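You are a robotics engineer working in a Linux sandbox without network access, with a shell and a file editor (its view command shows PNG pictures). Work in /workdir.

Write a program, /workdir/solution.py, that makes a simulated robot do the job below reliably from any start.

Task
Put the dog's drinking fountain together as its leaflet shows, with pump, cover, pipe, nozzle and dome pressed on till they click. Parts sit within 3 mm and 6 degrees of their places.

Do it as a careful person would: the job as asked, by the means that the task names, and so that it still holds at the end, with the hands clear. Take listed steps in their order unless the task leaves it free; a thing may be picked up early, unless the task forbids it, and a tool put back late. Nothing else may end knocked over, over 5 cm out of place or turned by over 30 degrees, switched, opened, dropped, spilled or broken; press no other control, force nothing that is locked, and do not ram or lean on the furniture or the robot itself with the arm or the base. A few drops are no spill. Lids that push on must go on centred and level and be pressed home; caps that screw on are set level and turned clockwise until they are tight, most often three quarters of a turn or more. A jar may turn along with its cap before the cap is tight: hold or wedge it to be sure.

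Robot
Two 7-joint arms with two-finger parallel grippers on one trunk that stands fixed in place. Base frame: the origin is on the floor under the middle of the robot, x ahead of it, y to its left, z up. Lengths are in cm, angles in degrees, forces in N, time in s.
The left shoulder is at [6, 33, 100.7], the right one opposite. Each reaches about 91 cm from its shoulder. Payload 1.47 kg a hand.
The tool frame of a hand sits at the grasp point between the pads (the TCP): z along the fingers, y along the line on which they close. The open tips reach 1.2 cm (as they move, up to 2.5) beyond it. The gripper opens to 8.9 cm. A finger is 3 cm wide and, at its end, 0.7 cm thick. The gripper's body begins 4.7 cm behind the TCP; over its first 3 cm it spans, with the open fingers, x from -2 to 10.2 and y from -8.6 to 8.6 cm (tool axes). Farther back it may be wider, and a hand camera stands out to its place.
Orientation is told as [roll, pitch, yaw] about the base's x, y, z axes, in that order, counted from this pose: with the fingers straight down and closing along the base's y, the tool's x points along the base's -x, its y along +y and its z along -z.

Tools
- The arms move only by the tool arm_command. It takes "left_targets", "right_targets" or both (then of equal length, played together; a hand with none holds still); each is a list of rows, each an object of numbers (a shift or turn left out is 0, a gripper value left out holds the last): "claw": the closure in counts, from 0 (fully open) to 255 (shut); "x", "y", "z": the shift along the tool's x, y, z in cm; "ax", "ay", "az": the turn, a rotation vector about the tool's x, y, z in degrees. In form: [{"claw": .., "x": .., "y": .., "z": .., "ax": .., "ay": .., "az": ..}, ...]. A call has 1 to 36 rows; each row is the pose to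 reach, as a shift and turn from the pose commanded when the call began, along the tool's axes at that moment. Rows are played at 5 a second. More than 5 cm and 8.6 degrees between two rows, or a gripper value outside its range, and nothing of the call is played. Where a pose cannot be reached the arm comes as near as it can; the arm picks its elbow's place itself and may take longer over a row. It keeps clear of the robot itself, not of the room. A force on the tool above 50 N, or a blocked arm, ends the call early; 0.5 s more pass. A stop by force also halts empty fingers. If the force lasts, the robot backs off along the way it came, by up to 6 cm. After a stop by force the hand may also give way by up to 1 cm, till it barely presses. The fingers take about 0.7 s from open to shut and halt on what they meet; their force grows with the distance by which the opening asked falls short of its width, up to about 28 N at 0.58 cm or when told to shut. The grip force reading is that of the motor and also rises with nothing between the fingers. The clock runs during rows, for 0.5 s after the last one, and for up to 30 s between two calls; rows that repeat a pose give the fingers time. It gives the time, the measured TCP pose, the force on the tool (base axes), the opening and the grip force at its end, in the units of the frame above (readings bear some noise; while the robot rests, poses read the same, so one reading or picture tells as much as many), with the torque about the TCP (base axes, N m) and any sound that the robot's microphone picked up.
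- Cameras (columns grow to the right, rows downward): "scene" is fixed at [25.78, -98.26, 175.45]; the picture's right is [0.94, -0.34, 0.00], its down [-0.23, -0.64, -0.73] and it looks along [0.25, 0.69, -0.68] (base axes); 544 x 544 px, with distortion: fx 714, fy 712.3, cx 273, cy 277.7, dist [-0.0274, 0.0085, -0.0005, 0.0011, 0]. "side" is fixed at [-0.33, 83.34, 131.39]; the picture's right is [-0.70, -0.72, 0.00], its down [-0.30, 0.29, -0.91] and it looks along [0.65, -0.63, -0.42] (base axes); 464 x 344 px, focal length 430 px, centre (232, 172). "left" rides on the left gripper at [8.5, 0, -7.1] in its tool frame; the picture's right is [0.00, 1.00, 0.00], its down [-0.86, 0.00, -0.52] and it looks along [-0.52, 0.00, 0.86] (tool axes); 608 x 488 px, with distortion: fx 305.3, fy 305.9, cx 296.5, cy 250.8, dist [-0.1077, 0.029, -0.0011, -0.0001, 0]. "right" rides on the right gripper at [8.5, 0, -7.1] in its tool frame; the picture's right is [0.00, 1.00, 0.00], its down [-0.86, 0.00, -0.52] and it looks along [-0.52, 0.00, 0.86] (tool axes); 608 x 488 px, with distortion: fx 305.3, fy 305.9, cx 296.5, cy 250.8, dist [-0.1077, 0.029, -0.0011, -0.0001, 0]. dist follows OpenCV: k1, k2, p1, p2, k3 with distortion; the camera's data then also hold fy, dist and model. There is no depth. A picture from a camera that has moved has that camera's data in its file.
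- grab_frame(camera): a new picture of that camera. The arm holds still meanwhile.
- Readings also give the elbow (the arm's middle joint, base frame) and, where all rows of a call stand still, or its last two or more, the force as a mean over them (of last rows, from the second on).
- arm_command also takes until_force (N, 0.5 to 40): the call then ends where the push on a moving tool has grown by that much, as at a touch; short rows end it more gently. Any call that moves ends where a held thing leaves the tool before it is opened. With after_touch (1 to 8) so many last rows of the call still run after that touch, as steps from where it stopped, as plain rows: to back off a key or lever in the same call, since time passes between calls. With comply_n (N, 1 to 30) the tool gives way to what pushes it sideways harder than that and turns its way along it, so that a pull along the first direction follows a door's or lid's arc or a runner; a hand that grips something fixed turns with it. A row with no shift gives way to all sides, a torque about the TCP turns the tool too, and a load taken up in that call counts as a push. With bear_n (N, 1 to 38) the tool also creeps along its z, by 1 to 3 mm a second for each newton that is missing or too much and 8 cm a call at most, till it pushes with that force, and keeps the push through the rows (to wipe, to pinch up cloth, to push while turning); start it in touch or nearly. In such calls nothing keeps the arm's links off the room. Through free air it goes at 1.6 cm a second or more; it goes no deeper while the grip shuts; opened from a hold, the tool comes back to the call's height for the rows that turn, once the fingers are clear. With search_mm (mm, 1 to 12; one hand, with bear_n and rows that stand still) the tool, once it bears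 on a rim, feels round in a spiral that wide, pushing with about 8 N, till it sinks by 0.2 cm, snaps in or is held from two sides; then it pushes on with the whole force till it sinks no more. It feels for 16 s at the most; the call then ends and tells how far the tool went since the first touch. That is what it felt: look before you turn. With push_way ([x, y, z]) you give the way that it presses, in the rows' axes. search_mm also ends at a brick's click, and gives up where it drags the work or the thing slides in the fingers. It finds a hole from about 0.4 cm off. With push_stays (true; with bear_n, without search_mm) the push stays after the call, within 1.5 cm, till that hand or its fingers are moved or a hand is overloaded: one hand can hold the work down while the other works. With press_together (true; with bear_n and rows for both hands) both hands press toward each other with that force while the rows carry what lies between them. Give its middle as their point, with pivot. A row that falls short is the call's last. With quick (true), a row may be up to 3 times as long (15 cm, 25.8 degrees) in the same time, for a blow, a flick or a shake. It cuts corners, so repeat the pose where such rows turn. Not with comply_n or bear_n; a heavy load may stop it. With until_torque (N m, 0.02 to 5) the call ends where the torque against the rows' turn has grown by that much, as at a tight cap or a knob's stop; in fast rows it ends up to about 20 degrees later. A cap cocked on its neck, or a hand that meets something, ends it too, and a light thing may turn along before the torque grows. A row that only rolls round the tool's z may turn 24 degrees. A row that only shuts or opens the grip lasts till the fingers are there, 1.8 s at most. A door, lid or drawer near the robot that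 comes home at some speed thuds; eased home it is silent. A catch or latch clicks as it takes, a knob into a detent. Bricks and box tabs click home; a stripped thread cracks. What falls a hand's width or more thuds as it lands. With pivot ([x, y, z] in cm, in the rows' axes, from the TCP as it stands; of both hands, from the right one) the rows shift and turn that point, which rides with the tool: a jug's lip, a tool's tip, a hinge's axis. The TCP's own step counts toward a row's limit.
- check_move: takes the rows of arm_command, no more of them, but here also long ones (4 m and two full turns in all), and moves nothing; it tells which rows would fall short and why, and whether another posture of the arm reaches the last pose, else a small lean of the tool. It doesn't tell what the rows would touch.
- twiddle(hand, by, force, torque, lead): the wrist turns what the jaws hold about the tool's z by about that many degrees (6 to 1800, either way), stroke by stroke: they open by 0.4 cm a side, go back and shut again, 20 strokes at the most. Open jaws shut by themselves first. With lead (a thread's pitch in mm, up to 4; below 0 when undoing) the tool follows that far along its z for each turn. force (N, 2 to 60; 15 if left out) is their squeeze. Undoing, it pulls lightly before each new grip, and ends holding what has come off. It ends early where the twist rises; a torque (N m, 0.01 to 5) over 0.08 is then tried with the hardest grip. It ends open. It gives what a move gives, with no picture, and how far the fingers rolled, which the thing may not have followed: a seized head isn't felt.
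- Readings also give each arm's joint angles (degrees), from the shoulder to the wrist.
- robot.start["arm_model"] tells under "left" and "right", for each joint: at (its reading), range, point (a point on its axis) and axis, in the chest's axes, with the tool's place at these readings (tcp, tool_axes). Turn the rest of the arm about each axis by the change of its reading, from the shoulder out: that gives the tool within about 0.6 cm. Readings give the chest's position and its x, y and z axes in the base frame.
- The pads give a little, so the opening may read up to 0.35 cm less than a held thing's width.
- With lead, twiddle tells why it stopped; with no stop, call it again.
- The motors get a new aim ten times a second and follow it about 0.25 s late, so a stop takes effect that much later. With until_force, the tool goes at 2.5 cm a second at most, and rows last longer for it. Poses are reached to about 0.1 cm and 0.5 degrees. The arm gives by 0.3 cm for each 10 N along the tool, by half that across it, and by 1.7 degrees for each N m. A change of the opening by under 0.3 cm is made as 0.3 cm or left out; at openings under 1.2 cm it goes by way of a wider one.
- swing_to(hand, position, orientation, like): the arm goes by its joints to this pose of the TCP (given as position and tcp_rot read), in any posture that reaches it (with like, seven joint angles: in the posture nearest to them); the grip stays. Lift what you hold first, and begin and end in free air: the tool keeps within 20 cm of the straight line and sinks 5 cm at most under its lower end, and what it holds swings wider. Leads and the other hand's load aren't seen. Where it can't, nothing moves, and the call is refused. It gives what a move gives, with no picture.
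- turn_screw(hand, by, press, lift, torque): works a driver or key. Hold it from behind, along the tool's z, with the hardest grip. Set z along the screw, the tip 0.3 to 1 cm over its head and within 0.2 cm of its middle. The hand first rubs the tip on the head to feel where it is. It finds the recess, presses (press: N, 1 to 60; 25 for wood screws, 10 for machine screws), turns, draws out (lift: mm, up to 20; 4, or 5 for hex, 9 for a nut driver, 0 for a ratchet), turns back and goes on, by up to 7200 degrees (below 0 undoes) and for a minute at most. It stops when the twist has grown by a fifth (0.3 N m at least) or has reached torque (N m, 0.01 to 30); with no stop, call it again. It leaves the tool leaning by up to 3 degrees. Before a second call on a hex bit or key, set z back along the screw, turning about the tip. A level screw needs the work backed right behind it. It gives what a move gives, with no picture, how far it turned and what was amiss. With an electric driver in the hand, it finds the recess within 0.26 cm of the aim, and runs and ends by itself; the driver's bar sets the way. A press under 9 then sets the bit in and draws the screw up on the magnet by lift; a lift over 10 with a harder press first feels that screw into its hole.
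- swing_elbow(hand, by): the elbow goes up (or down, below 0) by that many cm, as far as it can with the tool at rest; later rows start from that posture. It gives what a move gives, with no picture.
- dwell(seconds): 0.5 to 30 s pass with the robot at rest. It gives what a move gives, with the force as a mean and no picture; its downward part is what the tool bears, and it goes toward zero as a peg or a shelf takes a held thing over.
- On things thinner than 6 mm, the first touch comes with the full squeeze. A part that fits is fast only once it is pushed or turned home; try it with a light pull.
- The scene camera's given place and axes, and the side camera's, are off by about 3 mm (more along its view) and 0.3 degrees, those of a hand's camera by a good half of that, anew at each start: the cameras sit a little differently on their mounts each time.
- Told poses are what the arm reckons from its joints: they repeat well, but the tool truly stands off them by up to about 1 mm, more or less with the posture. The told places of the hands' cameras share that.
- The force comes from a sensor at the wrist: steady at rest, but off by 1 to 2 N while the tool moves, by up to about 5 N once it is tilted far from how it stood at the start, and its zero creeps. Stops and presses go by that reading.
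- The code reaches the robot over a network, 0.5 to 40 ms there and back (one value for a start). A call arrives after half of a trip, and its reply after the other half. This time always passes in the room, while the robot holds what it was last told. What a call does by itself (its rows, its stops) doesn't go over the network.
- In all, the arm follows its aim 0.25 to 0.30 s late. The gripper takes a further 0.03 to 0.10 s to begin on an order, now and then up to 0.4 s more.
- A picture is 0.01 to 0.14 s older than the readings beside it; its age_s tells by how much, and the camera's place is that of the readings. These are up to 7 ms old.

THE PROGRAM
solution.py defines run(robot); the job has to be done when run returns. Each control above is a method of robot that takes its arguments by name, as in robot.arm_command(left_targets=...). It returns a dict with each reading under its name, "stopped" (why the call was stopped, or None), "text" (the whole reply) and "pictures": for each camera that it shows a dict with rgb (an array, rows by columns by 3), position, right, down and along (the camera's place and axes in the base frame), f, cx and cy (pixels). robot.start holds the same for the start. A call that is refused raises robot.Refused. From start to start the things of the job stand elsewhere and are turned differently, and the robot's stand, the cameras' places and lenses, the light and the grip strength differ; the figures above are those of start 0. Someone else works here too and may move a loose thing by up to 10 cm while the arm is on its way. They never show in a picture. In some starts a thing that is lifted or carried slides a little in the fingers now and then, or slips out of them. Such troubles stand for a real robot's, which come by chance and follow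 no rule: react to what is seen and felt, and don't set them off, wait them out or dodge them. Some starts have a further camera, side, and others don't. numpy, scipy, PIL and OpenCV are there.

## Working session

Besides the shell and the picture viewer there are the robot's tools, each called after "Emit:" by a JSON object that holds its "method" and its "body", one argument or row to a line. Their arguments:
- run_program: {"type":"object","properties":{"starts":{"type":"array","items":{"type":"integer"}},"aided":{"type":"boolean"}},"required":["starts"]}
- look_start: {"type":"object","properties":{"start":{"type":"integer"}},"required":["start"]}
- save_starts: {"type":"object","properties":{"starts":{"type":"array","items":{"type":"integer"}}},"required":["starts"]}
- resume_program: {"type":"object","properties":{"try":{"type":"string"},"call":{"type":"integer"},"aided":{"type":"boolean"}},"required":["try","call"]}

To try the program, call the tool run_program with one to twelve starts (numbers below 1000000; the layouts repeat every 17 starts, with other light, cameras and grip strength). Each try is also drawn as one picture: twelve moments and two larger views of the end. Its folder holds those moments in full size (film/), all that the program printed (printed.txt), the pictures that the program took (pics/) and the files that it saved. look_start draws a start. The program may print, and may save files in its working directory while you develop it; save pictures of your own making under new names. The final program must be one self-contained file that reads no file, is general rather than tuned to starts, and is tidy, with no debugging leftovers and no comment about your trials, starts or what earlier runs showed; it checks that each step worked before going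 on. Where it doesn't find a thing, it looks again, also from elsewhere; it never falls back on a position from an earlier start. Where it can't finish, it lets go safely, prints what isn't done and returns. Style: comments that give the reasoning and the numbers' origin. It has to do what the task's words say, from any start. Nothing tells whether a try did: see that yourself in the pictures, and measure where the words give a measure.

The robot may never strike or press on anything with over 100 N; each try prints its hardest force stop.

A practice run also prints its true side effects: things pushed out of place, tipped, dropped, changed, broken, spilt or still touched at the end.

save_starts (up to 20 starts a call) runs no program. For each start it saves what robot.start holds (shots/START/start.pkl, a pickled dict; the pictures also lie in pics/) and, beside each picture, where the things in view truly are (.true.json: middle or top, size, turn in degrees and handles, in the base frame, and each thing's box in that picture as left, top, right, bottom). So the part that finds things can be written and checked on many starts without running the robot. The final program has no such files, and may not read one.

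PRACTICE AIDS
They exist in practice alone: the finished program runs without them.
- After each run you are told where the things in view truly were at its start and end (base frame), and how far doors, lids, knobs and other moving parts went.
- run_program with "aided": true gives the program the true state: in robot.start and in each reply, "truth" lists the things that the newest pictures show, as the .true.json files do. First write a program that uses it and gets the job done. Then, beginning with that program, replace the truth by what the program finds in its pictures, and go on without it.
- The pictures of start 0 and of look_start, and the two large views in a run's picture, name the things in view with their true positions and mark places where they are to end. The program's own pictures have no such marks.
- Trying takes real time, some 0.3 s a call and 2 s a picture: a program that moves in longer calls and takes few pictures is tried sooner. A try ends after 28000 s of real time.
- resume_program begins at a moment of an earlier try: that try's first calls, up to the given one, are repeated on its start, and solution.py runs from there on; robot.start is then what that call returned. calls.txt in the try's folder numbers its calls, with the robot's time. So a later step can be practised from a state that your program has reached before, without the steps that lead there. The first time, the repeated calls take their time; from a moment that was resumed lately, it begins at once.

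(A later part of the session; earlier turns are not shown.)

```bash
cd /workdir; cat src/f_plan.py
```

```text
# ---------------------------------------------------------------------------------------------
# Planning: which arm takes a part, how, and whether it is set down on the way.
# All approaches are vertical, so a hand that is clear of the height map has a clear way there.
# ---------------------------------------------------------------------------------------------

PICK_GAP, RELEASE_GAP = 1.5, 1.1    # how much wider than a part the fingers are as they come and as they go
LIFT = 5.0                          # the straight way up from the table: enough to draw the pipe off its peg
TURNS = np.array([turn(Z * angle) for angle in range(0, 360, 15)])
# The underside of the wrist, a ball of 6 cm, with 1 cm to spare.
WRIST = np.array([(x, y, -np.sqrt(49 - x * x - y * y)) for x, y, _ in lattice(6, 2, X, Y) if x * x + y * y < 49])


def pad_outline(tool, opening):
    """Points round the pad, brought into the plane midway between the fingers."""
    x, z = PAD.solids[0].outline.walk(0.05)[0].T
    return carry(tool, np.c_[x, 0 * x, z + tip_of(opening)])


def lowered_to(height, tool, opening):
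    return raised(tool, height - pad_outline(tool, opening)[:, 2].min())


def hold_of(pad, lines, bottom, top):
    """The pads touch along upright lines; the length of the shortest."""
    spans = [np.clip(pad[np.abs(pad[:, 0] - x) < 0.04, 2], bottom, top) for x in lines]
    return min(np.ptp(span) if len(span) else 0 for span in spans)


def wall_grasps(kind):
    """Across a round wall, at any angle to the axis that the part's ways of resting call for."""
    (_, bottom, top), width = kind.wall, width_of(kind)
    tilts = [10, 19, 27, 33, 40, 50, 60] + [75, 90] * bool(kind.leans)
    for tilt, ahead, depth in product([0, *tilts, *np.negative(tilts)], (0, 0.25, 0.5, 0.9), (0.75, 1.15, 1.6, 2.2, 3)):
        tool = shift(ahead * np.sign(tilt), 0, 0) @ leaning(0, tilt) @ shift(0, 0, -tip_of(width))
        tool = lowered_to(top - depth, tool, width)
        # The part may turn out to stand 0.3 cm off, either way.
        hold = hold_of(pad_outline(tool, width), (-0.3, 0.3), bottom, top)
        if hold > 0.45 and (tilt or not ahead):
            # From 55 degrees on the camera sees the pipe end on, and could not tell how it leans.
            yield tool, width, 0.6 / hold + (kind is PIPE and tilt > 55)
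            if kind.leans and not kind.reversible and abs(tilt) in (40, 50, 60):
                # The same from its other end, in case it has landed on its head.
                yield shift(0, 0, bottom + top) @ turn(Y * 180) @ tool, width, 0.6 / hold


def filter_grasps():
    top, width = 1.7, width_of(FILTER)      # its full height, with the rounded edge
    for side, azimuth in product((1, -1), (0, 180)):
        # Square on. A pad over the notch would wedge in it, so the pads lie beside it, and their
        # inner corners have to be on the filter, or its arc is squeezed out from under them.
        for tilt, depth in product((0, 8, 13, 20, 35), (0.7, 0.95, 1.12, 1.45)):
            tool = lowered_to(top - depth, leaning(azimuth, tilt), width)
            pad = pad_outline(tool, width)
            corners = carry(tool, np.array([[x, 0, tip_of(width) - PAD_CORNER] for x in (-1.05, 1.05)]))
            if corners[np.argmin(side * corners[:, 0]), 2] < top - 0.13:
                inner = (side * pad[pad[:, 2] < top, 0]).min()
                yield shift(side * (1.55 - inner), 0.3 + width / 2, 0) @ tool, width, 0.5 / depth + tilt / 60
        # Aslant, from the arc to a corner of the notch: to fetch one that lies far off and broadside on.
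        for slant, tilt in product((30, 45), (25, 35, 45)):
            corner = carry(turn(Z * -side * slant), np.array([-side * 1.57, 0.3, 0]))
            tool = lowered_to(0.25, leaning(azimuth, tilt), 5.4 - corner[1])
            pad = pad_outline(tool, 5.4 - corner[1])
            aside = -corner[0] - side * (side * pad[pad[:, 2] < top, 0]).max()
            if hold_of(pad + aside * X, (0, corner[0]), 0, top) > 0.6:
                yield turn(Z * side * slant) @ shift(aside, (5.4 + corner[1]) / 2, 0) @ tool, 5.4 - corner[1], 2.0


@cache
def grasps(kind):
    """Tool poses in a part's own frame; for each the width held, and a cost that grows as the hold gets shorter."""
    return tuple(np.array(column) for column in zip(*(wall_grasps(kind) if kind.wall else filter_grasps())))


@cache
def hand_skin(width, spread):
    """Points all over a hand that is to close on `width`, and the height each has to keep over what lies below.

    The pads are there twice, opened and all but closed; the third array marks the latter.
    """
    pieces = [(*piece, spread, False) for piece in hand_bodies(width + spread) + [(FLANGE, np.eye(4))]]
    pieces += [(*pad, 0.3, True) for pad in hand_bodies(width + 0.3)[:2] if spread]
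    rows = []
    for body, pose, wider, closed in pieces:
        if body is PAD:
            # The tips swing forward as the fingers close.
            cloud, spacing = carry(raised(pose, tip_of(width) - tip_of(width + wider)), body.corners), 0.3
        else:
            cloud, spacing = carry(pose, np.r_[body.corners, body.skin]), 2.0 if body is FLANGE else 1.2
        thinned = cloud[np.unique(np.round(cloud / spacing), axis=0, return_index=True)[1]]
        rows += [(point, 0.2 if body is PAD else 0.6, int(closed)) for point in thinned]
    return tuple(np.array(column) for column in zip(*rows))


class Room:
    """What a hand has to keep clear of. It may come close to the fountain's parts; other things cost extra.

    The part that is to be `taken` is only in the way while the fingers are open.
    """
    BERTHS = ((0.6, 0.8), (1.2, 0.4), (2.0, 0.2))   # a sideways distance, and the cost of going nearer

    def __init__(self, scene, taken=(), without=()):
        others = scene.heights([t for t in scene.stack[:1] + scene.loose if t not in [*taken, *without]], with_foreign=True)
        around = np.maximum(np.maximum(others, scene.heights(scene.stack[1:])), scene.level)
        self.heights = np.maximum(around, scene.heights(taken))
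        self.layers = np.dstack([self.heights, around])
        self.berths = [(widened(others, distance), cost) for distance, cost in self.BERTHS]

    def shortfall(self, tools, fingers, tight=False):
        """How much higher the hand would have to be; if `tight`, without the map's spare cell round each thing."""
        skin, margins, closed = hand_skin(*fingers)
        points, layers = carry(tools, skin), -widened(-self.layers, CELL) if tight else self.layers
        return (layers[(*cells(points), closed)] + margins - points[..., 2]).max(-1)

    def cost(self, tools, fingers, slack):
        cost = np.where(self.shortfall(tools, fingers) <= slack, 0, np.inf)
        points = carry(tools[cost == 0], hand_skin(*fingers)[0][::2])
        below = cells(points)
        cost[cost == 0] = sum(extra * (heights[below] > points[..., 2]).any(1) for heights, extra in self.berths)
        return cost

    def wrist_cost(self, wrists):
        points = wrists[..., None, :] + WRIST
        return np.where((self.heights[cells(points)] < points[..., 2]).all(-1), 0, np.inf)


@dataclass
class Site:
    """The poses in which a part is or may be put, and how the hand has to come and go there."""
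    room: Room
    poses: np.ndarray
    fingers: tuple          # the width that they close on, and how much wider they open
    lift: float = LIFT      # the height of the vertical approach
    slack: float = 0.0      # how much higher the hand may stop
    is_seat: bool = False


class Planner:
    DETOUR = 1.0    # the cost of setting a part down on the way
    EASY = 2.2      # a direct way that costs less is taken without looking for others

    def __init__(self, arms, scene):
        self.arms, self.scene = arms, scene
        self.failed = []    # arms with tool poses that they could not reach
        self.tried = []     # the grasps that have been tried on the present part; another is preferred

    def effort(self, arm, tools, lift, reserve):
        """An upright hand near the middle of its range sees best and reaches most truly.

        With a `reserve` of 1 the limits leave room for what only shows once the part is in the hand;
        below 0 they eat into the margins, as a last resort.
        """
        tilt = np.degrees(np.arccos(np.clip(-tools[..., 2, 2], -1, 1)))
        twist, stretch, above = np.abs(arm.twist(tools)), arm.stretch(tools), arm.stretch(raised(tools, lift))
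        cost = (tilt / 50 + np.maximum(tilt - 35, 0) / 25 + twist / 400 + np.maximum(twist - 135, 0) / 50
                + np.maximum(np.maximum(stretch, above) - 61.5, 0) / 5 + np.maximum(32 - stretch, 0) / 10
                + np.maximum(-tools[..., 2, 0], 0))     # the camera hangs under the hand
        possible = ((tilt < 68 - 6 * reserve) & (twist < 168 - 6 * reserve) & (stretch > 22)
                    & (np.maximum(stretch + 0.5, above) < STRAIGHT - 0.2 - 0.7 * reserve))
        for pose in (pose for other, pose in self.failed if other is arm):
            possible &= (length(place_of(tools) - place_of(pose)) > 3) | (
                np.abs(tools[..., :3, :3] - pose[:3, :3]).max((-1, -2)) > 0.22)
        return np.where(possible, cost, np.inf)

    def ways(self, site, tools, reserve=1):
        """For each arm and grasp, the least cost of working at a site, and the part's pose for it."""
        hands = site.poses[:, None] @ tools
        costs = np.array([self.effort(arm, hands, site.lift, reserve) + site.room.wrist_cost(arm.wrist(hands))
                          for arm in self.arms])
        for k in range(len(hands)):
            possible = np.isfinite(costs[:, k]).any(0)
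            costs[:, k, possible] += site.room.cost(hands[k, possible], site.fingers, site.slack + 0.3 * (1 - reserve))
        return costs.min(1), site.poses[costs.argmin(1)]

    def site_of(self, thing):
        kind, pose = thing.kind, thing.pose
        if is_lying(thing):
            # Rolled so that in one of the turns the fingers close level.
            pose = shift(*place_of(pose)) @ turn(Z * bearing(thing.axis)) @ turn(Y * lean_of(thing))
        poses = pose @ (TURNS if kind.wall else TURNS[:1])
        if kind.reversible and is_lying(thing):
            poses = np.r_[poses, poses @ shift(0, 0, kind.body.height) @ turn(Y * 180)]
        return Site(Room(self.scene, [thing]), poses, (width_of(kind), PICK_GAP))

    def seat(self, kind):
        stack = self.scene.stack
        poses = raised(stack[0].pose, kind.seat) @ TURNS
        if kind is FILTER and stack[-1].kind is HOLDER:
            poses = raised(stack[-1].pose, FILTER.seat - HOLDER.seat) @ TURNS[::12]
        elif kind is FILTER:
            poses = stack[-1].pose @ TURNS[12:13]
        lift = max(thing.kind.seat + thing.kind.body.height for thing in stack) + 1.2 - kind.seat
        return Site(Room(self.scene), poses, (width_of(kind), RELEASE_GAP), lift, kind.drop, True)

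    def stops(self, kind, lying, without=()):
        """For each of up to six free spots, at best such as both arms reach easily: its sites, upright first."""
        scene, room = self.scene, Room(self.scene, without=without)
        free = room_in(scene.top() & (room.heights <= scene.level + 0.01))
        farther = np.max([apart(GRID, arm.shoulder) for arm in self.arms], 0)
        merit = np.where(free > kind.body.reach + 2, np.minimum(free, kind.body.reach + 6) - 0.15 * farther, -np.inf)
        # The heading of a filter, or of a part on its side, decides how it can be taken up again.
        groups = [TURNS @ resting(kind, 0)] if kind.wall else list(TURNS[:, None] @ resting(kind, 0))
        groups += [turned @ resting(kind, 90) @ TURNS[::12] for turned in TURNS[::2] if lying and kind.leans]
        for _ in range(6):
            if np.isinf(merit.max()):
                return
            spot = GRID[np.unravel_index(merit.argmax(), merit.shape)]
            merit[apart(GRID, spot) < 9] = -np.inf
            yield [Site(room, shift(*spot, scene.level) @ poses, (width_of(kind), PICK_GAP)) for poses in groups]

    def route(self, thing):
        """The first leg of the cheapest way to the seat, if any: arm, thing's pose, grasp, its width, and where to."""
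        tools, widths, holds = grasps(thing.kind)
        holds = holds + sum(0.6 * (np.abs(tools - grasp).max((1, 2)) < 0.3) for grasp in self.tried)
        seat = self.seat(thing.kind)
        (here, poses), there = self.ways(self.site_of(thing), tools), self.ways(seat, tools)[0]
        if np.isinf(here.min()):
            here, poses = self.ways(self.site_of(thing), tools, reserve=-0.8)
        options = [(here + holds + there, seat)]
        if options[0][0].min() > self.EASY:
            for sites in self.stops(thing.kind, lean_of(thing) > 25, without=[thing]):
                stays = [self.ways(site, tools)[0] for site in sites]
                onwards = [self.DETOUR + (stay + holds + there).min() for stay in stays]
                for site, stay, onward in zip(sites, stays, onwards):
                    by_upright = self.DETOUR + (stay + holds + stays[0]).min() + onwards[0]
                    options.append((here + holds + stay + min(onward, by_upright), site))
        costs, site = min(options, key=lambda option: option[0].min())
        arm, grasp = np.unravel_index(costs.argmin(), costs.shape)
        if np.isinf(costs.min()):
            return None
        return self.arms[arm], poses[arm, grasp], tools[grasp], widths[grasp], site

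    def placing(self, arm, held, sites):
        """The best of the sites for a part that is held in this way, and the part's pose there."""
        index = self.arms.index(arm)
        options = [(costs[index, 0], site, poses[index, 0]) for site in sites
                   for costs, poses in [self.ways(site, inverse(held)[None], reserve=0)]]
        cost, site, pose = min(options, key=lambda option: option[0], default=(np.inf, None, None))
        if np.isinf(cost):
            raise Trouble("there is no way to put it down as it is held")
        return site, pose

    def pressing(self, point, opening, preferred):
        """An arm and a tool pose with the lowest corners of the fingertips on a point of the fountain."""
        tools = [leaning(0, tilt) for tilt in (0, 8, 16, 24, 32)]
        pads = [pad_outline(tool, opening) for tool in tools]
        tools = np.array([shift(*-pad[pad[:, 2] < pad[:, 2].min() + 0.01].mean(0)) @ tool for tool, pad in zip(tools, pads)])
        # The tips are meant to touch, so their margin is given up.
        site = Site(Room(self.scene), shift(*point) @ TURNS, (opening, 0), lift=3, slack=0.35)
        costs, poses = self.ways(site, tools)
        costs += [[0 if arm is preferred else 0.35] for arm in self.arms]
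        if np.isinf(costs.min()):
            raise Trouble("there is no way to press it home")
        arm, index = np.unravel_index(costs.argmin(), costs.shape)
        return self.arms[arm], poses[arm, index] @ tools[index]
```

```bash
cd /workdir; cat src/g_job.py
```

```text
# ---------------------------------------------------------------------------------------------
# The job.
# ---------------------------------------------------------------------------------------------

USUAL_LEVEL = 74.0      # a table's usual height: a first guess, until the fingertips have felt it
# Large and coloured things are sought first; what they account for can't be mistaken for a small one.
SOUGHT = (BASIN, HOLDER, PLATE, STAND, FILTER, FILTER, TOWER, PIPE, FOAM, DOME, COVER, NOZZLE, PUMP, IMPELLER)
# What is tried in turn if a part sticks: shifts, and a lean about the pads' axis, which the camera sees worst.
# The chamfers catch a part from about 0.15 cm off, and a snug one wedges at a lean of 2 degrees.
HOPS = [(0 * X, lean) for lean in (0, 3, -3)] + [
    (radius * heading(angle), 0) for radius, count in ((0.22, 4), (0.42, 8)) for angle in np.arange(count) * 360 / count]
ATTEMPTS = 10


class Job:
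    def __init__(self, robot):
        self.link = Link(robot)
        self.arms = [Arm(self.link, side) for side in ("left", "right")]
        self.arm = self.arms[0]     # the one at work; the other is parked
        self.scene = Scene(USUAL_LEVEL)
        self.planner = Planner(self.arms, self.scene)

    # Getting about.

    def use(self, arm):
        """Parks the other arm. An empty arm that is wound up is also unwound, at home where there is room for it."""
        for each in sorted(self.arms, key=lambda each: each is arm):
            unwind = each.is_wound_up and not each.load
            if (unwind or each is not arm) and gap(each.pose, each.home)[0] > 2:
                self.travel(each, each.home)
            if unwind:
                with suppress(Trouble):
                    each.unwind()
        self.arm = arm or self.arm

    def travel(self, arm, goal, opening=None):
        """Takes a hand to above a pose, keeping 3 cm beside and 1.5 cm over all that stands on the way.

        An empty hand also stays above the tallest part, in case that has been moved. A full one only stays
        above the basin's rim, so that a part that slips has not far to fall.
        """
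        scene = self.scene
        floor = scene.level + (BASIN.body.height if arm.load else STAND_TOP + PIPE.body.height)
        heights = widened(np.maximum(scene.heights(scene.stack + scene.loose, with_foreign=True), floor), 3) + 1.5
        skin = [hand_skin(round(width), 0)[0] for width in (arm.opening, opening or 0)]
        skin = np.concatenate(skin + [carry(load.pose, load.kind.body.corners) for load in [arm.load] if load])
        way = np.array(arm.sweep(goal))
        for _ in range(2):
            points = np.concatenate([carry(way, skin), arm.wrist(way)[:, None] + WRIST], 1)
            needed = way[:, 2, 3] + np.maximum((heights[cells(points)] - points[..., 2]).max(1), 0)
            needed = ndimage.maximum_filter1d(needed, 3)
            way[:, 2, 3] = np.minimum(np.maximum.accumulate(needed), np.maximum.accumulate(needed[::-1])[::-1])
            way = np.array([arm.within_reach(pose) for pose in way])
        if opening is not None and abs(opening - arm.opening) > 0.3:
            arm.move(way[0])
            arm.grip(opening)
        arm.move(*way)

    def reachable(self, arm, tool, lift):
        self.use(arm)
        if arm.can_reach(tool, lift):
            return True
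        self.planner.failed.append((arm, tool))
        return False

    # Looking.

    def look(self):
        """A picture from where the hand is, by which the hold on the part in it is brought up to date."""
        arm = self.arm
        picture = arm.picture()
        if arm.load:
            arm.load = hold_in(picture, arm.load)
            if arm.load.score < FAIR / 2:
                raise Trouble("it is not in the fingers as it was taken")
            picture.add_to_hand(arm.load.kind.body, picture.tool @ arm.load.pose)
        return picture

    def view(self, x, y, height):
        """A picture from above a place. The camera looks a little ahead, past the open fingers."""
        self.use(self.arms[int(y < 0)])
        eye = shift(x, y, self.scene.level + height) @ leaning(0, 39)
        self.travel(self.arm, self.arm.within_reach(eye @ shift(*-CAMERA_PLACE), margin=5), WIDEST)
        return self.look()

    def survey(self):
        """From 42 cm up, three pictures a side show all of the table that the arms reach, twice over."""
        scene, pictures = self.scene, []
        for arm in self.arms:
            own = [self.view(54, arm.sign * y, 42) for y in (52, 30, 8)]
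            arm.mount = np.median([mount_error(picture) for picture in own], 0)
            arm.table_colour = table_colour(own, scene.level)
            for picture in own:
                picture.eye += picture.tool[:3, :3] @ arm.mount
                picture.sort_colours(arm.table_colour)
            pictures += own
        scene.map_table(pictures)
        for kind in SOUGHT:
            scene.search(kind, pictures, thorough=False)
        self.take_stock()
        if not scene.stack:
            raise Trouble("the basin is nowhere to be seen")
        # Each arm reckons its height wrongly by up to 0.1 cm, so both feel for the table.
        spot = place_of(next(self.planner.stops(PUMP, lying=False))[0].poses[0])
        scene.level += np.mean([self.feel(arm, spot, opening=0, span=2.0, force=3) for arm in self.arms[::-1]])
        for thing in scene.stack + scene.loose:
            thing.pose = scene.rested(thing)

    def missing(self):
        kinds = list(SOUGHT)
        for thing in self.scene.stack + self.scene.loose:
            kinds.remove(thing.kind)
        return kinds

    def take_stock(self):
        """Looks for all that is missing from closer by: where there is a lead, and else all over the table."""
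        scene, visited = self.scene, []
        all_over = [(x, y) for y in (50, 30, 10, -10, -30, -50) for x in (54, 72)]
        while self.missing():
            spots = [lead for kind in self.missing() for lead in scene.leads.get(kind, [])] + all_over
            spots = [spot for spot in spots if all(apart(spot, other) > 4 for other in visited)]
            if not spots:
                break
            visited.append(spots[0])
            with suppress(Trouble):
                picture = self.view(np.clip(spots[0][0] - 5, 44, 74), spots[0][1], 24)
                scene.map_table([picture])
                for kind in self.missing():
                    scene.search(kind, [picture])
        scene.leads.clear()
        if self.missing():
            # With nothing better anywhere, what was doubted gets another chance.
            scene.doubted.clear()

    def review(self, target=None):
        """Makes sure, before the hand goes down, that all in its sight is still where it was."""
        scene, picture = self.scene, self.look()
        gone = scene.sift(picture, target) + [basin for basin in scene.stack[:1] if scene.shows_gap(basin, picture)]
        if gone:
            raise Trouble(f"the {gone[0].kind.name} is no longer where it was")

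    def look_round(self, place):
        """After a trouble: finds the fountain again, and sees what has moved round it and round a place."""
        scene = self.scene
        for spot in (scene.stack[0].middle, place):
            picture = self.view(np.clip(spot[0] - 6, 44, 74), spot[1], 34)
            if spot is not place:
                scene.locate_stack([picture])
            scene.sift(picture)

    # Handling.

    def pick(self, thing):
        """Takes a part up, and gives the site that it is to go to."""
        kind, planner = thing.kind, self.planner
        for _ in range(8):
            route = planner.route(thing)
            if not route or self.reachable(route[0], route[1] @ route[2], LIFT):
                break
            route = None
        if not route:
            # It may have been seen wrongly, so it is sought anew.
            self.scene.doubt(thing)
            raise Trouble("there is no way to bring it to its place")
        arm, pose, grasp, width, onward = route
        planner.tried.append(grasp)
        self.travel(arm, pose @ grasp, WIDEST)
        # It is looked at from above, and again with the fingertips just over it.
        for stage in ("above", "close"):
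            self.review(thing)
            site = planner.site_of(thing)
            pose = nearest(site.poses, pose)
            tool = pose @ grasp
            if angle_between(tool[:3, 2], arm.pose[:3, 2]) > 8 or site.room.shortfall(tool, site.fingers) > 0.65:
                raise Trouble("it has to be taken in another way")
            if stage == "above":
                arm.grip(sum(site.fingers))
                top = carry(thing.pose, kind.body.corners)[:, 2].max()
                tool = lowered_to(top + 1, tool, sum(site.fingers))
            if not arm.lower(tool):
                raise Trouble("the hand met something on its way down")
        arm.grip(width - kind.squeeze)
        if not (arm.pinches and -0.7 - kind.give < arm.opening - width < 0.4):
            self.scene.doubt(thing)
            arm.grip(sum(site.fingers))
            raise Trouble("the fingers did not close on it as they should")
        self.scene.lose(thing)
        shown = thing.pose if kind.repeat and not is_lying(thing) else pose
        arm.load = Thing(kind, inverse(raised(tool, arm.pose[2, 3] - tool[2, 3])) @ shown)
        arm.move(raised(arm.pose, LIFT), step=1.5)
        return onward

    def place_for(self, sites):
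        """The best site and pose for the part in the hand that the arm agrees to."""
        arm = self.arm
        for _ in range(8):
            site, pose = self.planner.placing(arm, arm.load.pose, sites)
            if self.reachable(arm, pose @ inverse(arm.load.pose), site.lift):
                return site, pose
        raise Trouble("the arm does not reach its place")

    def release(self):
        arm = self.arm
        arm.grip(width_of(arm.load.kind) + RELEASE_GAP)
        arm.load = None
        arm.move(arm.within_reach(raised(arm.pose, 4)), step=1.5)

    def set_down(self, sites):
        """Puts the part in the hand on the table."""
        arm = self.arm
        _, pose = self.place_for(sites)
        self.travel(arm, pose @ inverse(arm.load.pose))
        self.review()
        tool = pose @ inverse(arm.load.pose)
        if not arm.lower(raised(tool, 0.8)):
            raise Trouble("something is in the way on the table")
        arm.sink(raised(tool, -0.5))
        self.scene.loose.insert(0, Thing(arm.load.kind, pose))
        self.release()

    def fit(self):
        """Puts the part in the hand on the fountain."""
        arm, scene, kind = self.arm, self.scene, self.arm.load.kind
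        site, pose = self.place_for([self.planner.seat(kind)])
        tool = raised(pose @ inverse(arm.load.pose), site.lift)
        # The part hides its seat from the camera, so the first look is from beside it.
        self.travel(arm, shift(*-heading(bearing(tool[:3, 0])) * (kind.body.radius + 2)) @ tool)
        pictures = []
        for lift in (site.lift, kind.entry + 1.2):
            pictures.append(self.look())
            if not scene.locate_stack(pictures):
                raise Trouble("the fountain is not to be seen")
            site = self.planner.seat(kind)
            pose = nearest(site.poses, pose)
            tool = pose @ inverse(arm.load.pose)
            stops = [max(0, site.room.shortfall(tool, site.fingers, tight)) for tight in (False, True)]
            stop = next((stop for stop in stops if stop <= kind.drop + 0.4), None)
            if stop is None:
                raise Trouble("as it is held now, the hand has no room")
            if lift == site.lift:
                self.travel(arm, raised(tool, lift))
                if not arm.lower(raised(tool, kind.entry + 1.2)):
                    raise Trouble("it met something above its place")
        try:
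            if kind is FOAM:
                # While it is squeezed it is too oval to pass. Let go on the pump, it springs round and slides down.
                arm.sink(raised(tool, kind.entry))
                arm.grip(width_of(kind) + 0.15)
            elif not any(self.insert(shift(*hop) @ pose @ turn(arm.load.pose[1, :3] * lean), stop) for hop, lean in HOPS):
                raise Trouble("it does not go in")
            if kind is FILTER:
                # If its far end lands on the holder's divider, it swings in the fingers with no force to be felt.
                self.look()
                if 6 < angle_between((arm.pose @ arm.load.pose)[:3, 2], Z) < 174:
                    raise Trouble("it has caught on the holder")
        except Trouble:
            # What leaves the fingers right over its seat may well drop into it. The press will tell.
            if arm.holds:
                raise
        scene.stack.append(Thing(kind, pose))
        self.release()

    def insert(self, pose, stop):
        """Feels the part in the hand down to `stop` above a pose. False if it sticks at the start of its guide."""
        arm, kind, clicks = self.arm, self.arm.load.kind, self.link.clicks
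        tool = pose @ inverse(arm.load.pose)
        arm.move(raised(tool, kind.entry + 0.5))
        if not arm.sink(raised(tool, stop - 0.1)):
            arm.bear(13 if kind is NOZZLE else 6, tool[2, 3] + stop, clicks + 1)
        if kind is NOZZLE and self.link.clicks == clicks:
            # Its short bore wedges on the pipe, and forced from there it would end up aslant.
            arm.rock(carry(arm.pose @ arm.load.pose, kind.entry / 2 * Z))
        if not arm.holds:
            raise Trouble("it has left the fingers")
        if self.link.clicks > clicks or arm.pose[2, 3] - tool[2, 3] < max(stop + 0.25, kind.entry - 0.5, 0.7 * kind.entry):
            return True
        arm.move(raised(arm.pose, 0.4))
        return False

    def feel(self, preferred, point, opening, span, force, clicks=np.inf):
        """Sets the fingertips on a point and presses; gives how much higher than thought it is."""
        for _ in range(8):
            arm, tool = self.planner.pressing(point, opening, preferred)
            if self.reachable(arm, tool, 3):
                break
        self.travel(arm, raised(tool, span), opening)
        if arm.lower(raised(tool, span)) and not arm.sink(raised(tool, -span)):
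            arm.bear(force, tool[2, 3] - span, clicks, steady=True)
        height = arm.pose[2, 3] - tool[2, 3]
        arm.move(raised(arm.pose, 1.5))
        return height

    def unclicked(self):
        return sum(thing.kind.clicks for thing in self.scene.stack) - self.link.clicks

    def press(self):
        """Presses the part that was put on last home. A push fit proves that by its click, another by its height."""
        thing = self.scene.stack[-1]
        kind = thing.kind
        opening, point = kind.face
        for _ in range(3):
            if kind.clicks and self.unclicked() <= 0:
                return
            # The push fits all lie in one line, so a press on the last also fastens any that has sprung loose.
            # The robot itself stops at 50 N.
            force, clicks = (44, self.link.clicks + self.unclicked()) if kind.clicks else (5, np.inf)
            height = self.feel(self.arm, carry(thing.pose, point), opening, kind.entry / 2 + 0.3, force, clicks)
            if height < -0.35 - kind.give or height < 0.3 and not kind.clicks:
                break
        if kind.clicks and self.unclicked() <= 0 or -0.35 - kind.give <= height < 0.3:
            return
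        self.scene.lose(thing)
        if height > 0:
            self.scene.loose.insert(0, Thing(kind, raised(thing.pose, height), perched=True))
        raise Trouble(f"its top is {height:+.1f} cm off")

    def empty_hand(self):
        arm = self.arm
        if not arm.holds:
            arm.load = None
        if arm.load:
            self.set_down([site for sites in self.planner.stops(arm.load.kind, lying=True) for site in sites])

    def assemble(self, step):
        """One step of the leaflet, tried until it is done."""
        kind, scene, troubled = ORDER[step], self.scene, None
        self.planner.tried.clear()
        for _ in range(ATTEMPTS):
            try:
                self.empty_hand()
                if troubled is not None:
                    with suppress(Trouble):
                        self.look_round(troubled)
                while len(scene.stack) < step + 2:
                    self.take_stock()
                    if not scene.of_kind(kind):
                        raise Trouble("it is nowhere to be seen")
                    site = self.pick(scene.of_kind(kind)[0])
                    self.fit() if site.is_seat else self.set_down([site])
                return self.press()
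            except Trouble as trouble:
                print(f"The {kind.name}: {trouble}.")
                troubled = place_of(self.arm.pose)
                scene.leads.setdefault(kind, []).insert(0, troubled)
        raise Trouble(f"the {kind.name} could not be fitted")

    def leave(self):
        """Sets down what is still in the hand, if need be right where it is, and takes the hands away from the work."""
        for last_resort in (False, False, True):
            try:
                if last_resort and self.arm.holds:
                    self.arm.sink(lowered_to(self.scene.level, self.arm.pose, self.arm.opening))
                    self.release()
                self.empty_hand()
                return self.use(None)
            except Trouble as trouble:
                print(f"In leaving: {trouble}.")


def run(robot):
    job = Job(robot)
    try:
        job.survey()
        for step in range(len(ORDER)):
            job.assemble(step)
        if job.unclicked() > 0:
            raise Trouble("all parts are in place, but not every push fit has been heard to click")
        print("The fountain is put together.")
    except Trouble as trouble:
        print(f"Not done: {trouble}.")
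    job.leave()
```

```bash
cd /workdir; cat src/c_vision.py src/e_arm.py
```

```text
# ---------------------------------------------------------------------------------------------
# Pictures, and the fitting of a known shape to their edges.
# ---------------------------------------------------------------------------------------------

class Picture:
    """A hand camera's picture. `mount` corrects the camera's told place, in the tool frame."""

    def __init__(self, data, tool, opening, mount):
        self.tool, self.opening = tool, opening
        self.rgb = data["rgb"].astype(np.float32)
        self.eye = np.array(data["position"]) + tool[:3, :3] @ mount
        self.axes = np.array([data["right"], data["down"], data["along"]])
        self.focal = np.array([data["f"], data.get("fy", data["f"])])
        self.centre = np.array([data["cx"], data["cy"]])
        self.distortion = np.array(data.get("dist", np.zeros(5)), float)
        self.size = np.array(self.rgb.shape[1::-1])
        self.hand, self.open_view = [], np.ones(self.size[::-1], np.float32)
        for body, pose in hand_bodies(opening)[:-1]:
            self.add_to_hand(body, tool @ pose)
        # The camera squeezes bright tones; undone, a paint keeps its colour in light and in shade.
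        smooth = cv2.GaussianBlur(self.rgb, (0, 0), 0.8)
        self.linear = smooth / (1 - smooth / 400) + 10
        # The square root evens out the edges of black and of white parts.
        self.tones = cv2.GaussianBlur(np.sqrt(self.rgb + 4), (0, 0), 0.6)
        self.fields, self.colours = {}, {}
        self.spare = np.ones_like(self.open_view)   # 0 where a known thing accounts for the picture

    def add_to_hand(self, body, pose):
        self.hand.append((body, pose))
        self.open_view *= 1 - cv2.dilate(self.silhouette(body, pose), np.ones((11, 11), np.uint8))

    def project(self, points):
        seen = (points - self.eye) @ self.axes.T
        # Points far outside the view are kept outside it, where the lens model would fold them back.
        x, y = np.moveaxis(np.clip(seen[..., :2] / np.maximum(seen[..., 2:], 0.1), -1.6, 1.6), -1, 0)
        k1, k2, p1, p2, k3 = self.distortion
        r = x * x + y * y
        gain = 1 + r * (k1 + r * (k2 + r * k3))
        return np.stack([x * gain + 2 * p1 * x * y + p2 * (r + 2 * x * x),
                         y * gain + 2 * p2 * x * y + p1 * (r + 2 * y * y)], -1) * self.focal + self.centre

    def at_height(self, pixels, height):
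        """Where the sight lines of pixels come down to a height."""
        lens = np.array([[self.focal[0], 0, self.centre[0]], [0, self.focal[1], self.centre[1]], [0, 0, 1]])
        flat = cv2.undistortPoints(np.array(pixels, float).reshape(-1, 1, 2), lens, self.distortion)[:, 0]
        ways = np.c_[flat, np.ones(len(flat))] @ self.axes
        return self.eye + ways * (height - self.eye[2]) / np.minimum(ways[:, 2:], -0.05)

    @staticmethod
    def sample(image, pixels):
        """The image between its pixels, and 0 outside it. OpenCV wants the places as a picture too."""
        count = pixels.size // 2
        grid = np.zeros((count // 256 + 1, 256, 2), np.float32)
        grid.reshape(-1, 2)[:count] = pixels.reshape(-1, 2)
        values = cv2.remap(image, grid, None, cv2.INTER_LINEAR).reshape((-1,) + image.shape[2:])
        return values[:count].reshape(pixels.shape[:-1] + image.shape[2:])

    def shows(self, points, others=()):
        """Which points lie in the frame and are hidden neither by the hand nor by other bodies."""
        pixels = self.project(points)
        shown = ((pixels > 3) & (pixels < self.size - 4)).all(1)
        near_hand = self.sample(self.open_view, pixels) < 0.5
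        for bodies, doubtful in ((self.hand, near_hand), (others, True)):
            for body, pose in bodies:
                chosen, back = shown & doubtful, inverse(pose)
                shown[chosen] = ~body.hides(carry(back, points[chosen]), carry(back, self.eye))
        return shown

    def sort_colours(self, table_colour):
        """Marks each pixel's paint. Taken against the table's colour, light and camera drop out."""
        red, green, blue = np.moveaxis(np.log(self.linear / table_colour), 2, 0)
        light, red, blue = (red + green + blue) / 3, red - green, blue - green
        # The table is a warm beige, so white, grey and black things all come out bluish.
        grey = (red > -0.3) & (red < 0.02) & (blue > 0.085) & (blue < 0.48)
        self.colours = {name: mask * self.open_view for name, mask in {
            "table": (red > -0.07) & (red < 0.13) & (blue > -0.22) & (blue < 0.085) & (light > -1.6),
            "pale": grey & (light > -1.0) | (self.rgb > 240).all(2),
            "black": grey & (light < -0.8) | (light < -2.0),
            "blue": (red < -0.22) & (blue > 0.4),
            "teal": (red < -0.5) & (blue > 0.05) & (blue < 0.47),
            "green": (red < -0.3) & (blue < -0.15),
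            "yellow": (red > -0.1) & (red < 0.3) & (blue < -0.3),
            "orange": (red > 0.27) & (blue < -0.05)}.items()}

    def silhouette(self, body, pose):
        """The pixels that a body covers, with its hollows filled."""
        mask = np.zeros(self.size[::-1], np.uint8)
        for solid in body.solids:
            points = carry(pose, solid.ridges[:, 0])
            ahead = points[(points - self.eye) @ self.axes[2] > 2]
            if len(ahead):
                cv2.fillConvexPoly(mask, cv2.convexHull(self.project(ahead).round().astype(np.int32)), 1)
        return mask

    def edge_field(self, blur):
        """Edge strength (0 to 1) times the doubled edge direction, so that mere texture averages out."""
        if blur not in self.fields:
            du, dv = (cv2.Sobel(self.tones, -1, *order) / 8 for order in ((1, 0), (0, 1)))
            doubled = np.dstack([(du * du - dv * dv).sum(2), (2 * du * dv).sum(2)])
            strength = np.sqrt(length(doubled))
            # 0.35 a pixel is about three times the grain.
            doubled *= (1 / (strength * (strength + 0.35) + 1e-6))[..., None]
            self.fields[blur] = cv2.GaussianBlur(doubled, (0, 0), blur)
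        return self.fields[blur]


class Sight:
    """The edges of a body at a pose that one picture can show."""

    def __init__(self, picture, body, pose, others=()):
        self.picture = picture
        points, directions, contour = body.edges(carry(inverse(pose), picture.eye))
        in_sight = ~body.hides(points, carry(inverse(pose), picture.eye))
        shown = in_sight.copy()
        shown[in_sight] = picture.shows(carry(pose, points[in_sight]), others)
        self.share = shown.sum() / max(in_sight.sum(), 1)
        self.points, self.directions = points[shown], directions[shown]
        # A crease between two lit faces of one colour may show faintly or not at all.
        self.weights = np.where(contour[shown], 1.0, 0.5)

    def placed(self, pose):
        """The points, and for each the step in space that is one pixel across its edge."""
        points = carry(pose, self.points)
        ways = points - self.picture.eye
        across = unit(np.cross(self.directions @ pose[:3, :3].T, ways))
        pixels = self.picture.project(points)
        normals = (self.picture.project(points + 0.01 * across) - pixels) / 0.01
        return points, across / length(normals)[:, None], pixels, unit(normals)

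    def match(self, pose, shifts, blur):
        """For each shift of the body, how well the picture's spare edges run along its edges."""
        if len(self.points) == 0:
            return np.zeros(len(shifts))
        points, _, _, normals = self.placed(pose)
        u, v = normals.T
        pixels = self.picture.project(points + shifts[:, None])
        found = self.picture.sample(self.picture.edge_field(blur) * self.picture.spare[..., None], pixels)
        return (found * np.stack([u * u - v * v, 2 * u * v], 1)).sum(2) @ self.weights / self.weights.sum()

    def misses(self, pose, span):
        """For each point: how many pixels across lies the picture's edge, and how clear is it."""
        points, steps, pixels, normals = self.placed(pose)
        offsets = np.arange(-span - 1, span + 1.1, 0.5)
        tones = self.picture.sample(self.picture.tones, pixels[:, None] + offsets[:, None] * normals[:, None])
        slopes, offsets = length(tones[:, 2:] - tones[:, :-2]), offsets[1:-1]
        peaks = (slopes[:, 1:-1] >= slopes[:, :-2]) & (slopes[:, 1:-1] > slopes[:, 2:])
        best = 1 + np.argmax(peaks * np.sqrt(slopes[:, 1:-1]) * np.exp(-(offsets[1:-1] / span) ** 2), 1)
        rows = np.arange(len(best))
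        before, peak, after = (slopes[rows, best + k] for k in (-1, 0, 1))
        misses = offsets[best] + np.clip(0.25 * (after - before) / np.maximum(2 * peak - before - after, 1e-6), -1, 1)
        return points, steps, misses, self.weights * peaks[rows, best - 1] * peak ** 2 / (peak ** 2 + 0.5 ** 2)


def align(bodies, pictures, shifts, others=(), blur=1.5):
    """The one among many shifts that lays the bodies' edges best on those of the pictures."""
    sights = [(Sight(picture, *bodies[k], [*bodies[:k], *bodies[k + 1:], *others]), bodies[k][1])
              for picture in pictures for k in range(len(bodies))]
    scores = sum(sight.match(pose, shifts, blur) * len(sight.points) for sight, pose in sights)
    return shift(*shifts[np.argmax(scores - 1e-6 * length(shifts))])


def refine(bodies, pictures, freedom, others=(), spans=(5, 3, 2), axes=np.eye(3)):
    """The common motion that lays the bodies' edges on those of the pictures (Gauss-Newton).

    `freedom` is how far they are expected to be off: three shifts and three turns about `axes`.
    """
    motion, moved = np.eye(4), np.zeros(6)
    stiffness = 1 / np.maximum(freedom, 1e-3) ** 2
    for span in spans:
        placed = [(body, motion @ pose) for body, pose in bodies]
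        sights = [(Sight(picture, *placed[k], [*placed[:k], *placed[k + 1:], *others]), bodies[k][1])
                  for picture in pictures for k in range(len(bodies))]
        for _ in range(4):
            middle = carry(motion @ bodies[0][1], bodies[0][0].middle)
            normal, pull = np.diag(stiffness), -stiffness * moved
            for sight, pose in sights:
                if len(sight.points) < 8:
                    continue
                points, steps, misses, weights = sight.misses(motion @ pose, span)
                rates = steps / (steps * steps).sum(1, keepdims=True)
                rates = np.c_[rates @ axes, np.radians(np.cross(points - middle, rates)) @ axes]
                # Neighbouring points err alike: a sight counts as 100 measurements at most, of 1 pixel each.
                weights *= min(1, 100 / len(points)) / (1 + (2 * misses / span) ** 2) ** 2
                normal += rates.T * weights @ rates
                pull += rates.T * weights @ misses
            step = np.linalg.solve(normal, pull)
            moved += step
            motion = shift(*(middle + axes @ step[:3])) @ turn(axes @ step[3:]) @ shift(*-middle) @ motion
    return motion


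def table_colour(pictures, level):
    """The commonest colour of the level in front of the robot, as one camera renders it."""
    points = np.mgrid[45:85:0.7, -60:60:0.7, level:level + 1].reshape(3, -1).T
    samples = np.log(np.concatenate([p.sample(p.linear, p.project(points[p.shows(points)])) for p in pictures]))
    hues = samples - samples[:, 1:2]
    alike = np.ones(len(hues), bool)
    for _ in range(4):
        alike = length(hues - np.median(hues[alike], 0)) < 0.07
    return np.exp(np.median(hues[alike], 0) + np.median(samples[alike, 1]))


def mount_error(picture):
    """How far the camera sits from its told place, from where its picture shows the open pads."""
    pads, picture.hand = picture.hand[:2], picture.hand[2:]
    rough = align(pads, [picture], lattice(0.6, 0.08, X, Y, Z))
    fine = refine([(body, rough @ pose) for body, pose in pads], [picture], [0.3] * 3 + [0] * 3, spans=(3, 2))
    picture.hand = pads + picture.hand
    return -place_of(fine @ rough) @ picture.tool[:3, :3]


# ---------------------------------------------------------------------------------------------
# One arm with its hand and camera.
# ---------------------------------------------------------------------------------------------

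class Trouble(Exception):
    """A step did not go as it should. The work is then looked over, and the step tried again."""


DOWN = turn(X * 180)    # the fingers point down, and the camera is on the side away from the robot
STRAIGHT = 64.9         # from shoulder to wrist with the elbow straight, by the arm's model


def leaning(azimuth, tilt):
    """The hand with its fingers `tilt` off the vertical, pointing toward an azimuth."""
    return turn(Z * azimuth) @ turn(Y * -tilt) @ DOWN


def between(first, last, step):
    """Poses on the straight way, at most `step` cm and 7.5 degrees apart (a row may turn by 8.6)."""
    count = max(1, int(np.ceil(max(gap(first, last) / (step, 7.5)))))
    way, spin = place_of(last) - place_of(first), rotation_of(inverse(first) @ last)
    return [shift(*way * k / count) @ first @ turn(spin * k / count) for k in range(1, count + 1)]


class Link:
    """The robot, with its latest readings and the count of push fits that have been heard to hold."""

    def __init__(self, robot):
        self.robot, self.readings, self.clicks = robot, dict(robot.start), 0

    def call(self, control, **arguments):
        try:
            reply = getattr(self.robot, control)(**arguments)
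        except self.robot.Refused as refusal:
            raise Trouble(f"the robot refused ({refusal})") from None
        self.readings.update(reply)
        heard = str(reply.get("heard"))
        self.clicks += heard.count("snap") - heard.count("pop")
        return reply


class Arm:
    def __init__(self, link, side):
        self.link, self.side = link, side
        self.sign = 1 if side == "left" else -1
        self.shoulder = SHOULDER * (1, self.sign, 1)
        self.home = shift(32, 50 * self.sign, 108) @ leaning(30 * self.sign, 0)
        self.mount, self.table_colour = np.zeros(3), None
        self.load = None        # the part in the fingers, with its pose in the tool frame

    def read(self, name):
        return np.array(self.link.readings[f"{self.side}_{name}"], float)

    @property
    def pose(self):
        roll, pitch, yaw = self.read("tcp_rot")
        return shift(*self.read("position")) @ turn(Z * yaw) @ turn(Y * pitch) @ turn(X * roll) @ turn(Y * 180)

    @property
    def opening(self):
        return float(self.read("gripper_width"))

    @property
    def pinches(self):
        """Idle fingers read up to 0.4 N, and the foam, the softest part, pushes back with 2 N or more."""
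        return self.read("grip_force") > 0.7

    @property
    def holds(self):
        return self.load and self.pinches

    @property
    def is_wound_up(self):
        """The arm picks its own elbow, and after wide moves it can be left with its joints near their stops.

        From an upper arm that leans far back it would go on to that state as soon as it reaches out.
        """
        joints = self.read("joint angles")
        return np.abs(joints[[0, 2, 4]]).max() > 105 or joints[1] < -58

    def picture(self):
        reply = self.link.call("grab_frame", camera=self.side)
        picture = Picture(reply["pictures"][self.side], self.pose, self.opening, self.mount)
        if self.table_colour is not None:
            picture.sort_colours(self.table_colour)
        return picture

    # What the arm can reach. These take one tool pose or an array of them.

    def wrist(self, poses):
        """By the arm's model the wrist lies 24.7 cm behind the TCP, and from there 7.6 cm toward the shoulder."""
        along = poses[..., :3, 2]
        behind = place_of(poses) - 24.7 * along
        inward = self.shoulder - behind
        return behind + 7.6 * unit(inward - along * (inward * along).sum(-1, keepdims=True))

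    def stretch(self, poses):
        return length(self.wrist(poses) - self.shoulder)

    def azimuth(self, poses):
        return bearing(self.wrist(poses) - self.shoulder)

    def twist(self, poses):
        """How far the hand is rolled against the arm: about the last joint's angle, which ends at 175."""
        across, along = poses[..., :3, 0], poses[..., :3, 2]
        return wrap(bearing(across + along * across[..., 2:] / (1.0001 - along[..., 2:])) - self.azimuth(poses))

    def within_reach(self, pose, margin=0.3):
        for _ in range(3):
            pose = shift(*heading(self.azimuth(pose)) * min(0, STRAIGHT - margin - self.stretch(pose))) @ pose
        return pose

    def sweep(self, last):
        """Poses from here to `last` on which the last joint turns the way that avoids its stop."""
        first, joint = self.pose, self.sign * self.read("joint angles")[6]
        twists = (joint + wrap(self.twist(first) - joint), self.twist(last))
        ends = np.array([[*place_of(pose), *rotation_of(tipping(-Z, pose[:3, 2])), self.azimuth(pose) + twist]
                         for pose, twist in zip((first, last), twists)])
        way = ends[1] - ends[0]
        count = 2 + int(max(length(way[:3]) / 3, np.hypot(length(way[3:6]), way[6]) / 6.5))
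        return [shift(*row[:3]) @ turn(row[3:6]) @ turn(Z * row[6]) @ DOWN for row in np.linspace(*ends, count)]

    def can_reach(self, pose, lift):
        """Asks the robot itself, which also knows its joint limits and its own body."""
        way = [self.within_reach(above) for above in self.sweep(raised(pose, lift))[::-4][::-1]]
        return "every row is in reach" in self.link.call("check_move", **self.targets(self.rows(way + [pose])))["text"]

    # Moving.

    def rows(self, poses, origin=None):
        steps = inverse(self.pose if origin is None else origin) @ np.array(poses)
        return [dict(zip(("x", "y", "z", "ax", "ay", "az"), map(float, [*place_of(step), *rotation_of(step)])))
                for step in steps]

    def targets(self, rows):
        return {f"{self.side}_targets": rows}

    def play(self, rows, **options):
        """Gives why the call was stopped, or None."""
        return self.link.call("arm_command", **self.targets(rows), **options)["stopped"]

    def move(self, *poses, step=4.0, touch=None):
        """Goes through the poses. With `touch` it ends on meeting that force, and then gives False."""
        options = {"until_force": touch} if touch else {}
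        for _ in range(3):
            path = [row for ends in zip([self.pose, *poses], poses) for row in between(*ends, step)]
            while path:
                # 22 rows turn by less than half a turn, so that their rotation vectors are unambiguous.
                stopped = self.play(self.rows(path[:22]), **options)
                if not stopped:
                    del path[:22]
                elif "left the tool" in stopped and self.holds:
                    # A soft part can lose touch with a pad for a moment.
                    del path[:1 + np.argmin([gap(self.pose, row).sum() for row in path[:22]])]
                elif touch and "as much as was asked" in stopped:
                    return False
                else:
                    raise Trouble(stopped)
            miss, poses = gap(self.pose, poses[-1]), poses[-1:]
            if all(miss < (0.8, 3)):
                return True
            if any(miss > (2, 6)):
                break
        raise Trouble("the arm fell short of its aim")

    def lower(self, pose):
        """Comes down on a pose from above, as steeply as the reach allows. False if it met something."""
        lifts = np.arange(0, self.pose[2, 3] - pose[2, 3] + 0.01, 1.5)[:0:-1]
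        return self.move(*(self.within_reach(raised(pose, lift)) for lift in lifts), pose, touch=5)

    def sink(self, pose):
        """Feels its way down at 1.5 cm/s, at which the arm's lag adds only a few newtons to a touch."""
        return self.move(pose, step=0.3, touch=3)

    def grip(self, opening):
        """The claw's count runs linearly from 8.93 cm at 0 to shut at 255."""
        self.play([{"claw": float(np.clip((8.93 - opening) / 0.0352, 0, 255))}])

    def bend(self, by):
        """How far beyond a touch the arm has to aim in order to push straight down.

        It is a spring of about 11 N/cm that skids outward by a sixth of what it is bent.
        """
        return -by * (Z + heading(self.azimuth(self.pose)) / 6)

    def relax(self, aim):
        """Takes the aim back to where the hand is, along the line on which the arm is bent."""
        self.play(self.rows(between(aim, self.pose, 0.5), aim))

    def bear(self, force, lowest, clicks=np.inf, steady=False):
        """Pushes straight down until that force, the height `lowest` or that count of clicks, and eases off.

        The steps yield to sideways force, which would shove the basin or lever a part off.
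        A part that can tip gives no such force, so a `steady` hand also keeps to its place.
        """
        start = aim = self.pose
        unloaded, trim = self.read("ft_force"), np.zeros(3)
        for _ in range(25):
            felt, drift = self.read("ft_force") - unloaded, place_of(self.pose) - place_of(start)
            if felt[2] >= force or self.pose[2, 3] <= lowest or self.link.clicks >= clicks:
                break
            bent = place_of(aim) - place_of(self.pose)
            if bent[2] < -2.6:
                # At 3 cm the arm would count as blocked. The robot's own press goes on, up to its 38 N.
                if self.play([{"z": 0}] * 10, bear_n=38, push_way=(unit(bent) @ aim[:3, :3]).tolist()):
                    return
                aim[:3, 3] = place_of(self.pose) + bent * (self.read("ft_force") - unloaded)[2] / felt[2]
                break
            trim += (0.02 * felt - 0.7 * steady * drift) * (1, 1, 0)
            last, aim = aim, aim @ turn(0.7 * rotation_of(inverse(self.pose) @ start))
            aim[:3, 3] = place_of(start) + trim + drift[2] * Z + self.bend(
                np.clip((force - felt[2]) / 15, 0.12, 0.45) - bent[2])
            if self.play(self.rows([aim], last)):
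                return
        self.relax(aim)

    def rock(self, centre):
        """Pushes down with about 14 N while it wobbles three times round a point, by 3 degrees."""
        leans = [0 * Z] * 2 + [3 * heading(angle) for angle in range(0, 1080, 45)] + [0 * Z] * 3
        way = [shift(*centre + self.bend(1.3)) @ turn(lean) @ shift(*-centre) @ self.pose for lean in leans]
        if not self.play(self.rows(way)):
            self.relax(way[-1])

    def unwind(self):
        """Takes the usual posture, elbow up and wrist ahead, without moving the hand in the end."""
        self.link.call("swing_to", hand=self.side, position=self.read("position").tolist(),
                       orientation=self.read("tcp_rot").tolist(), like=[-30, 10, 0, 120, 0, 70, 0])
```

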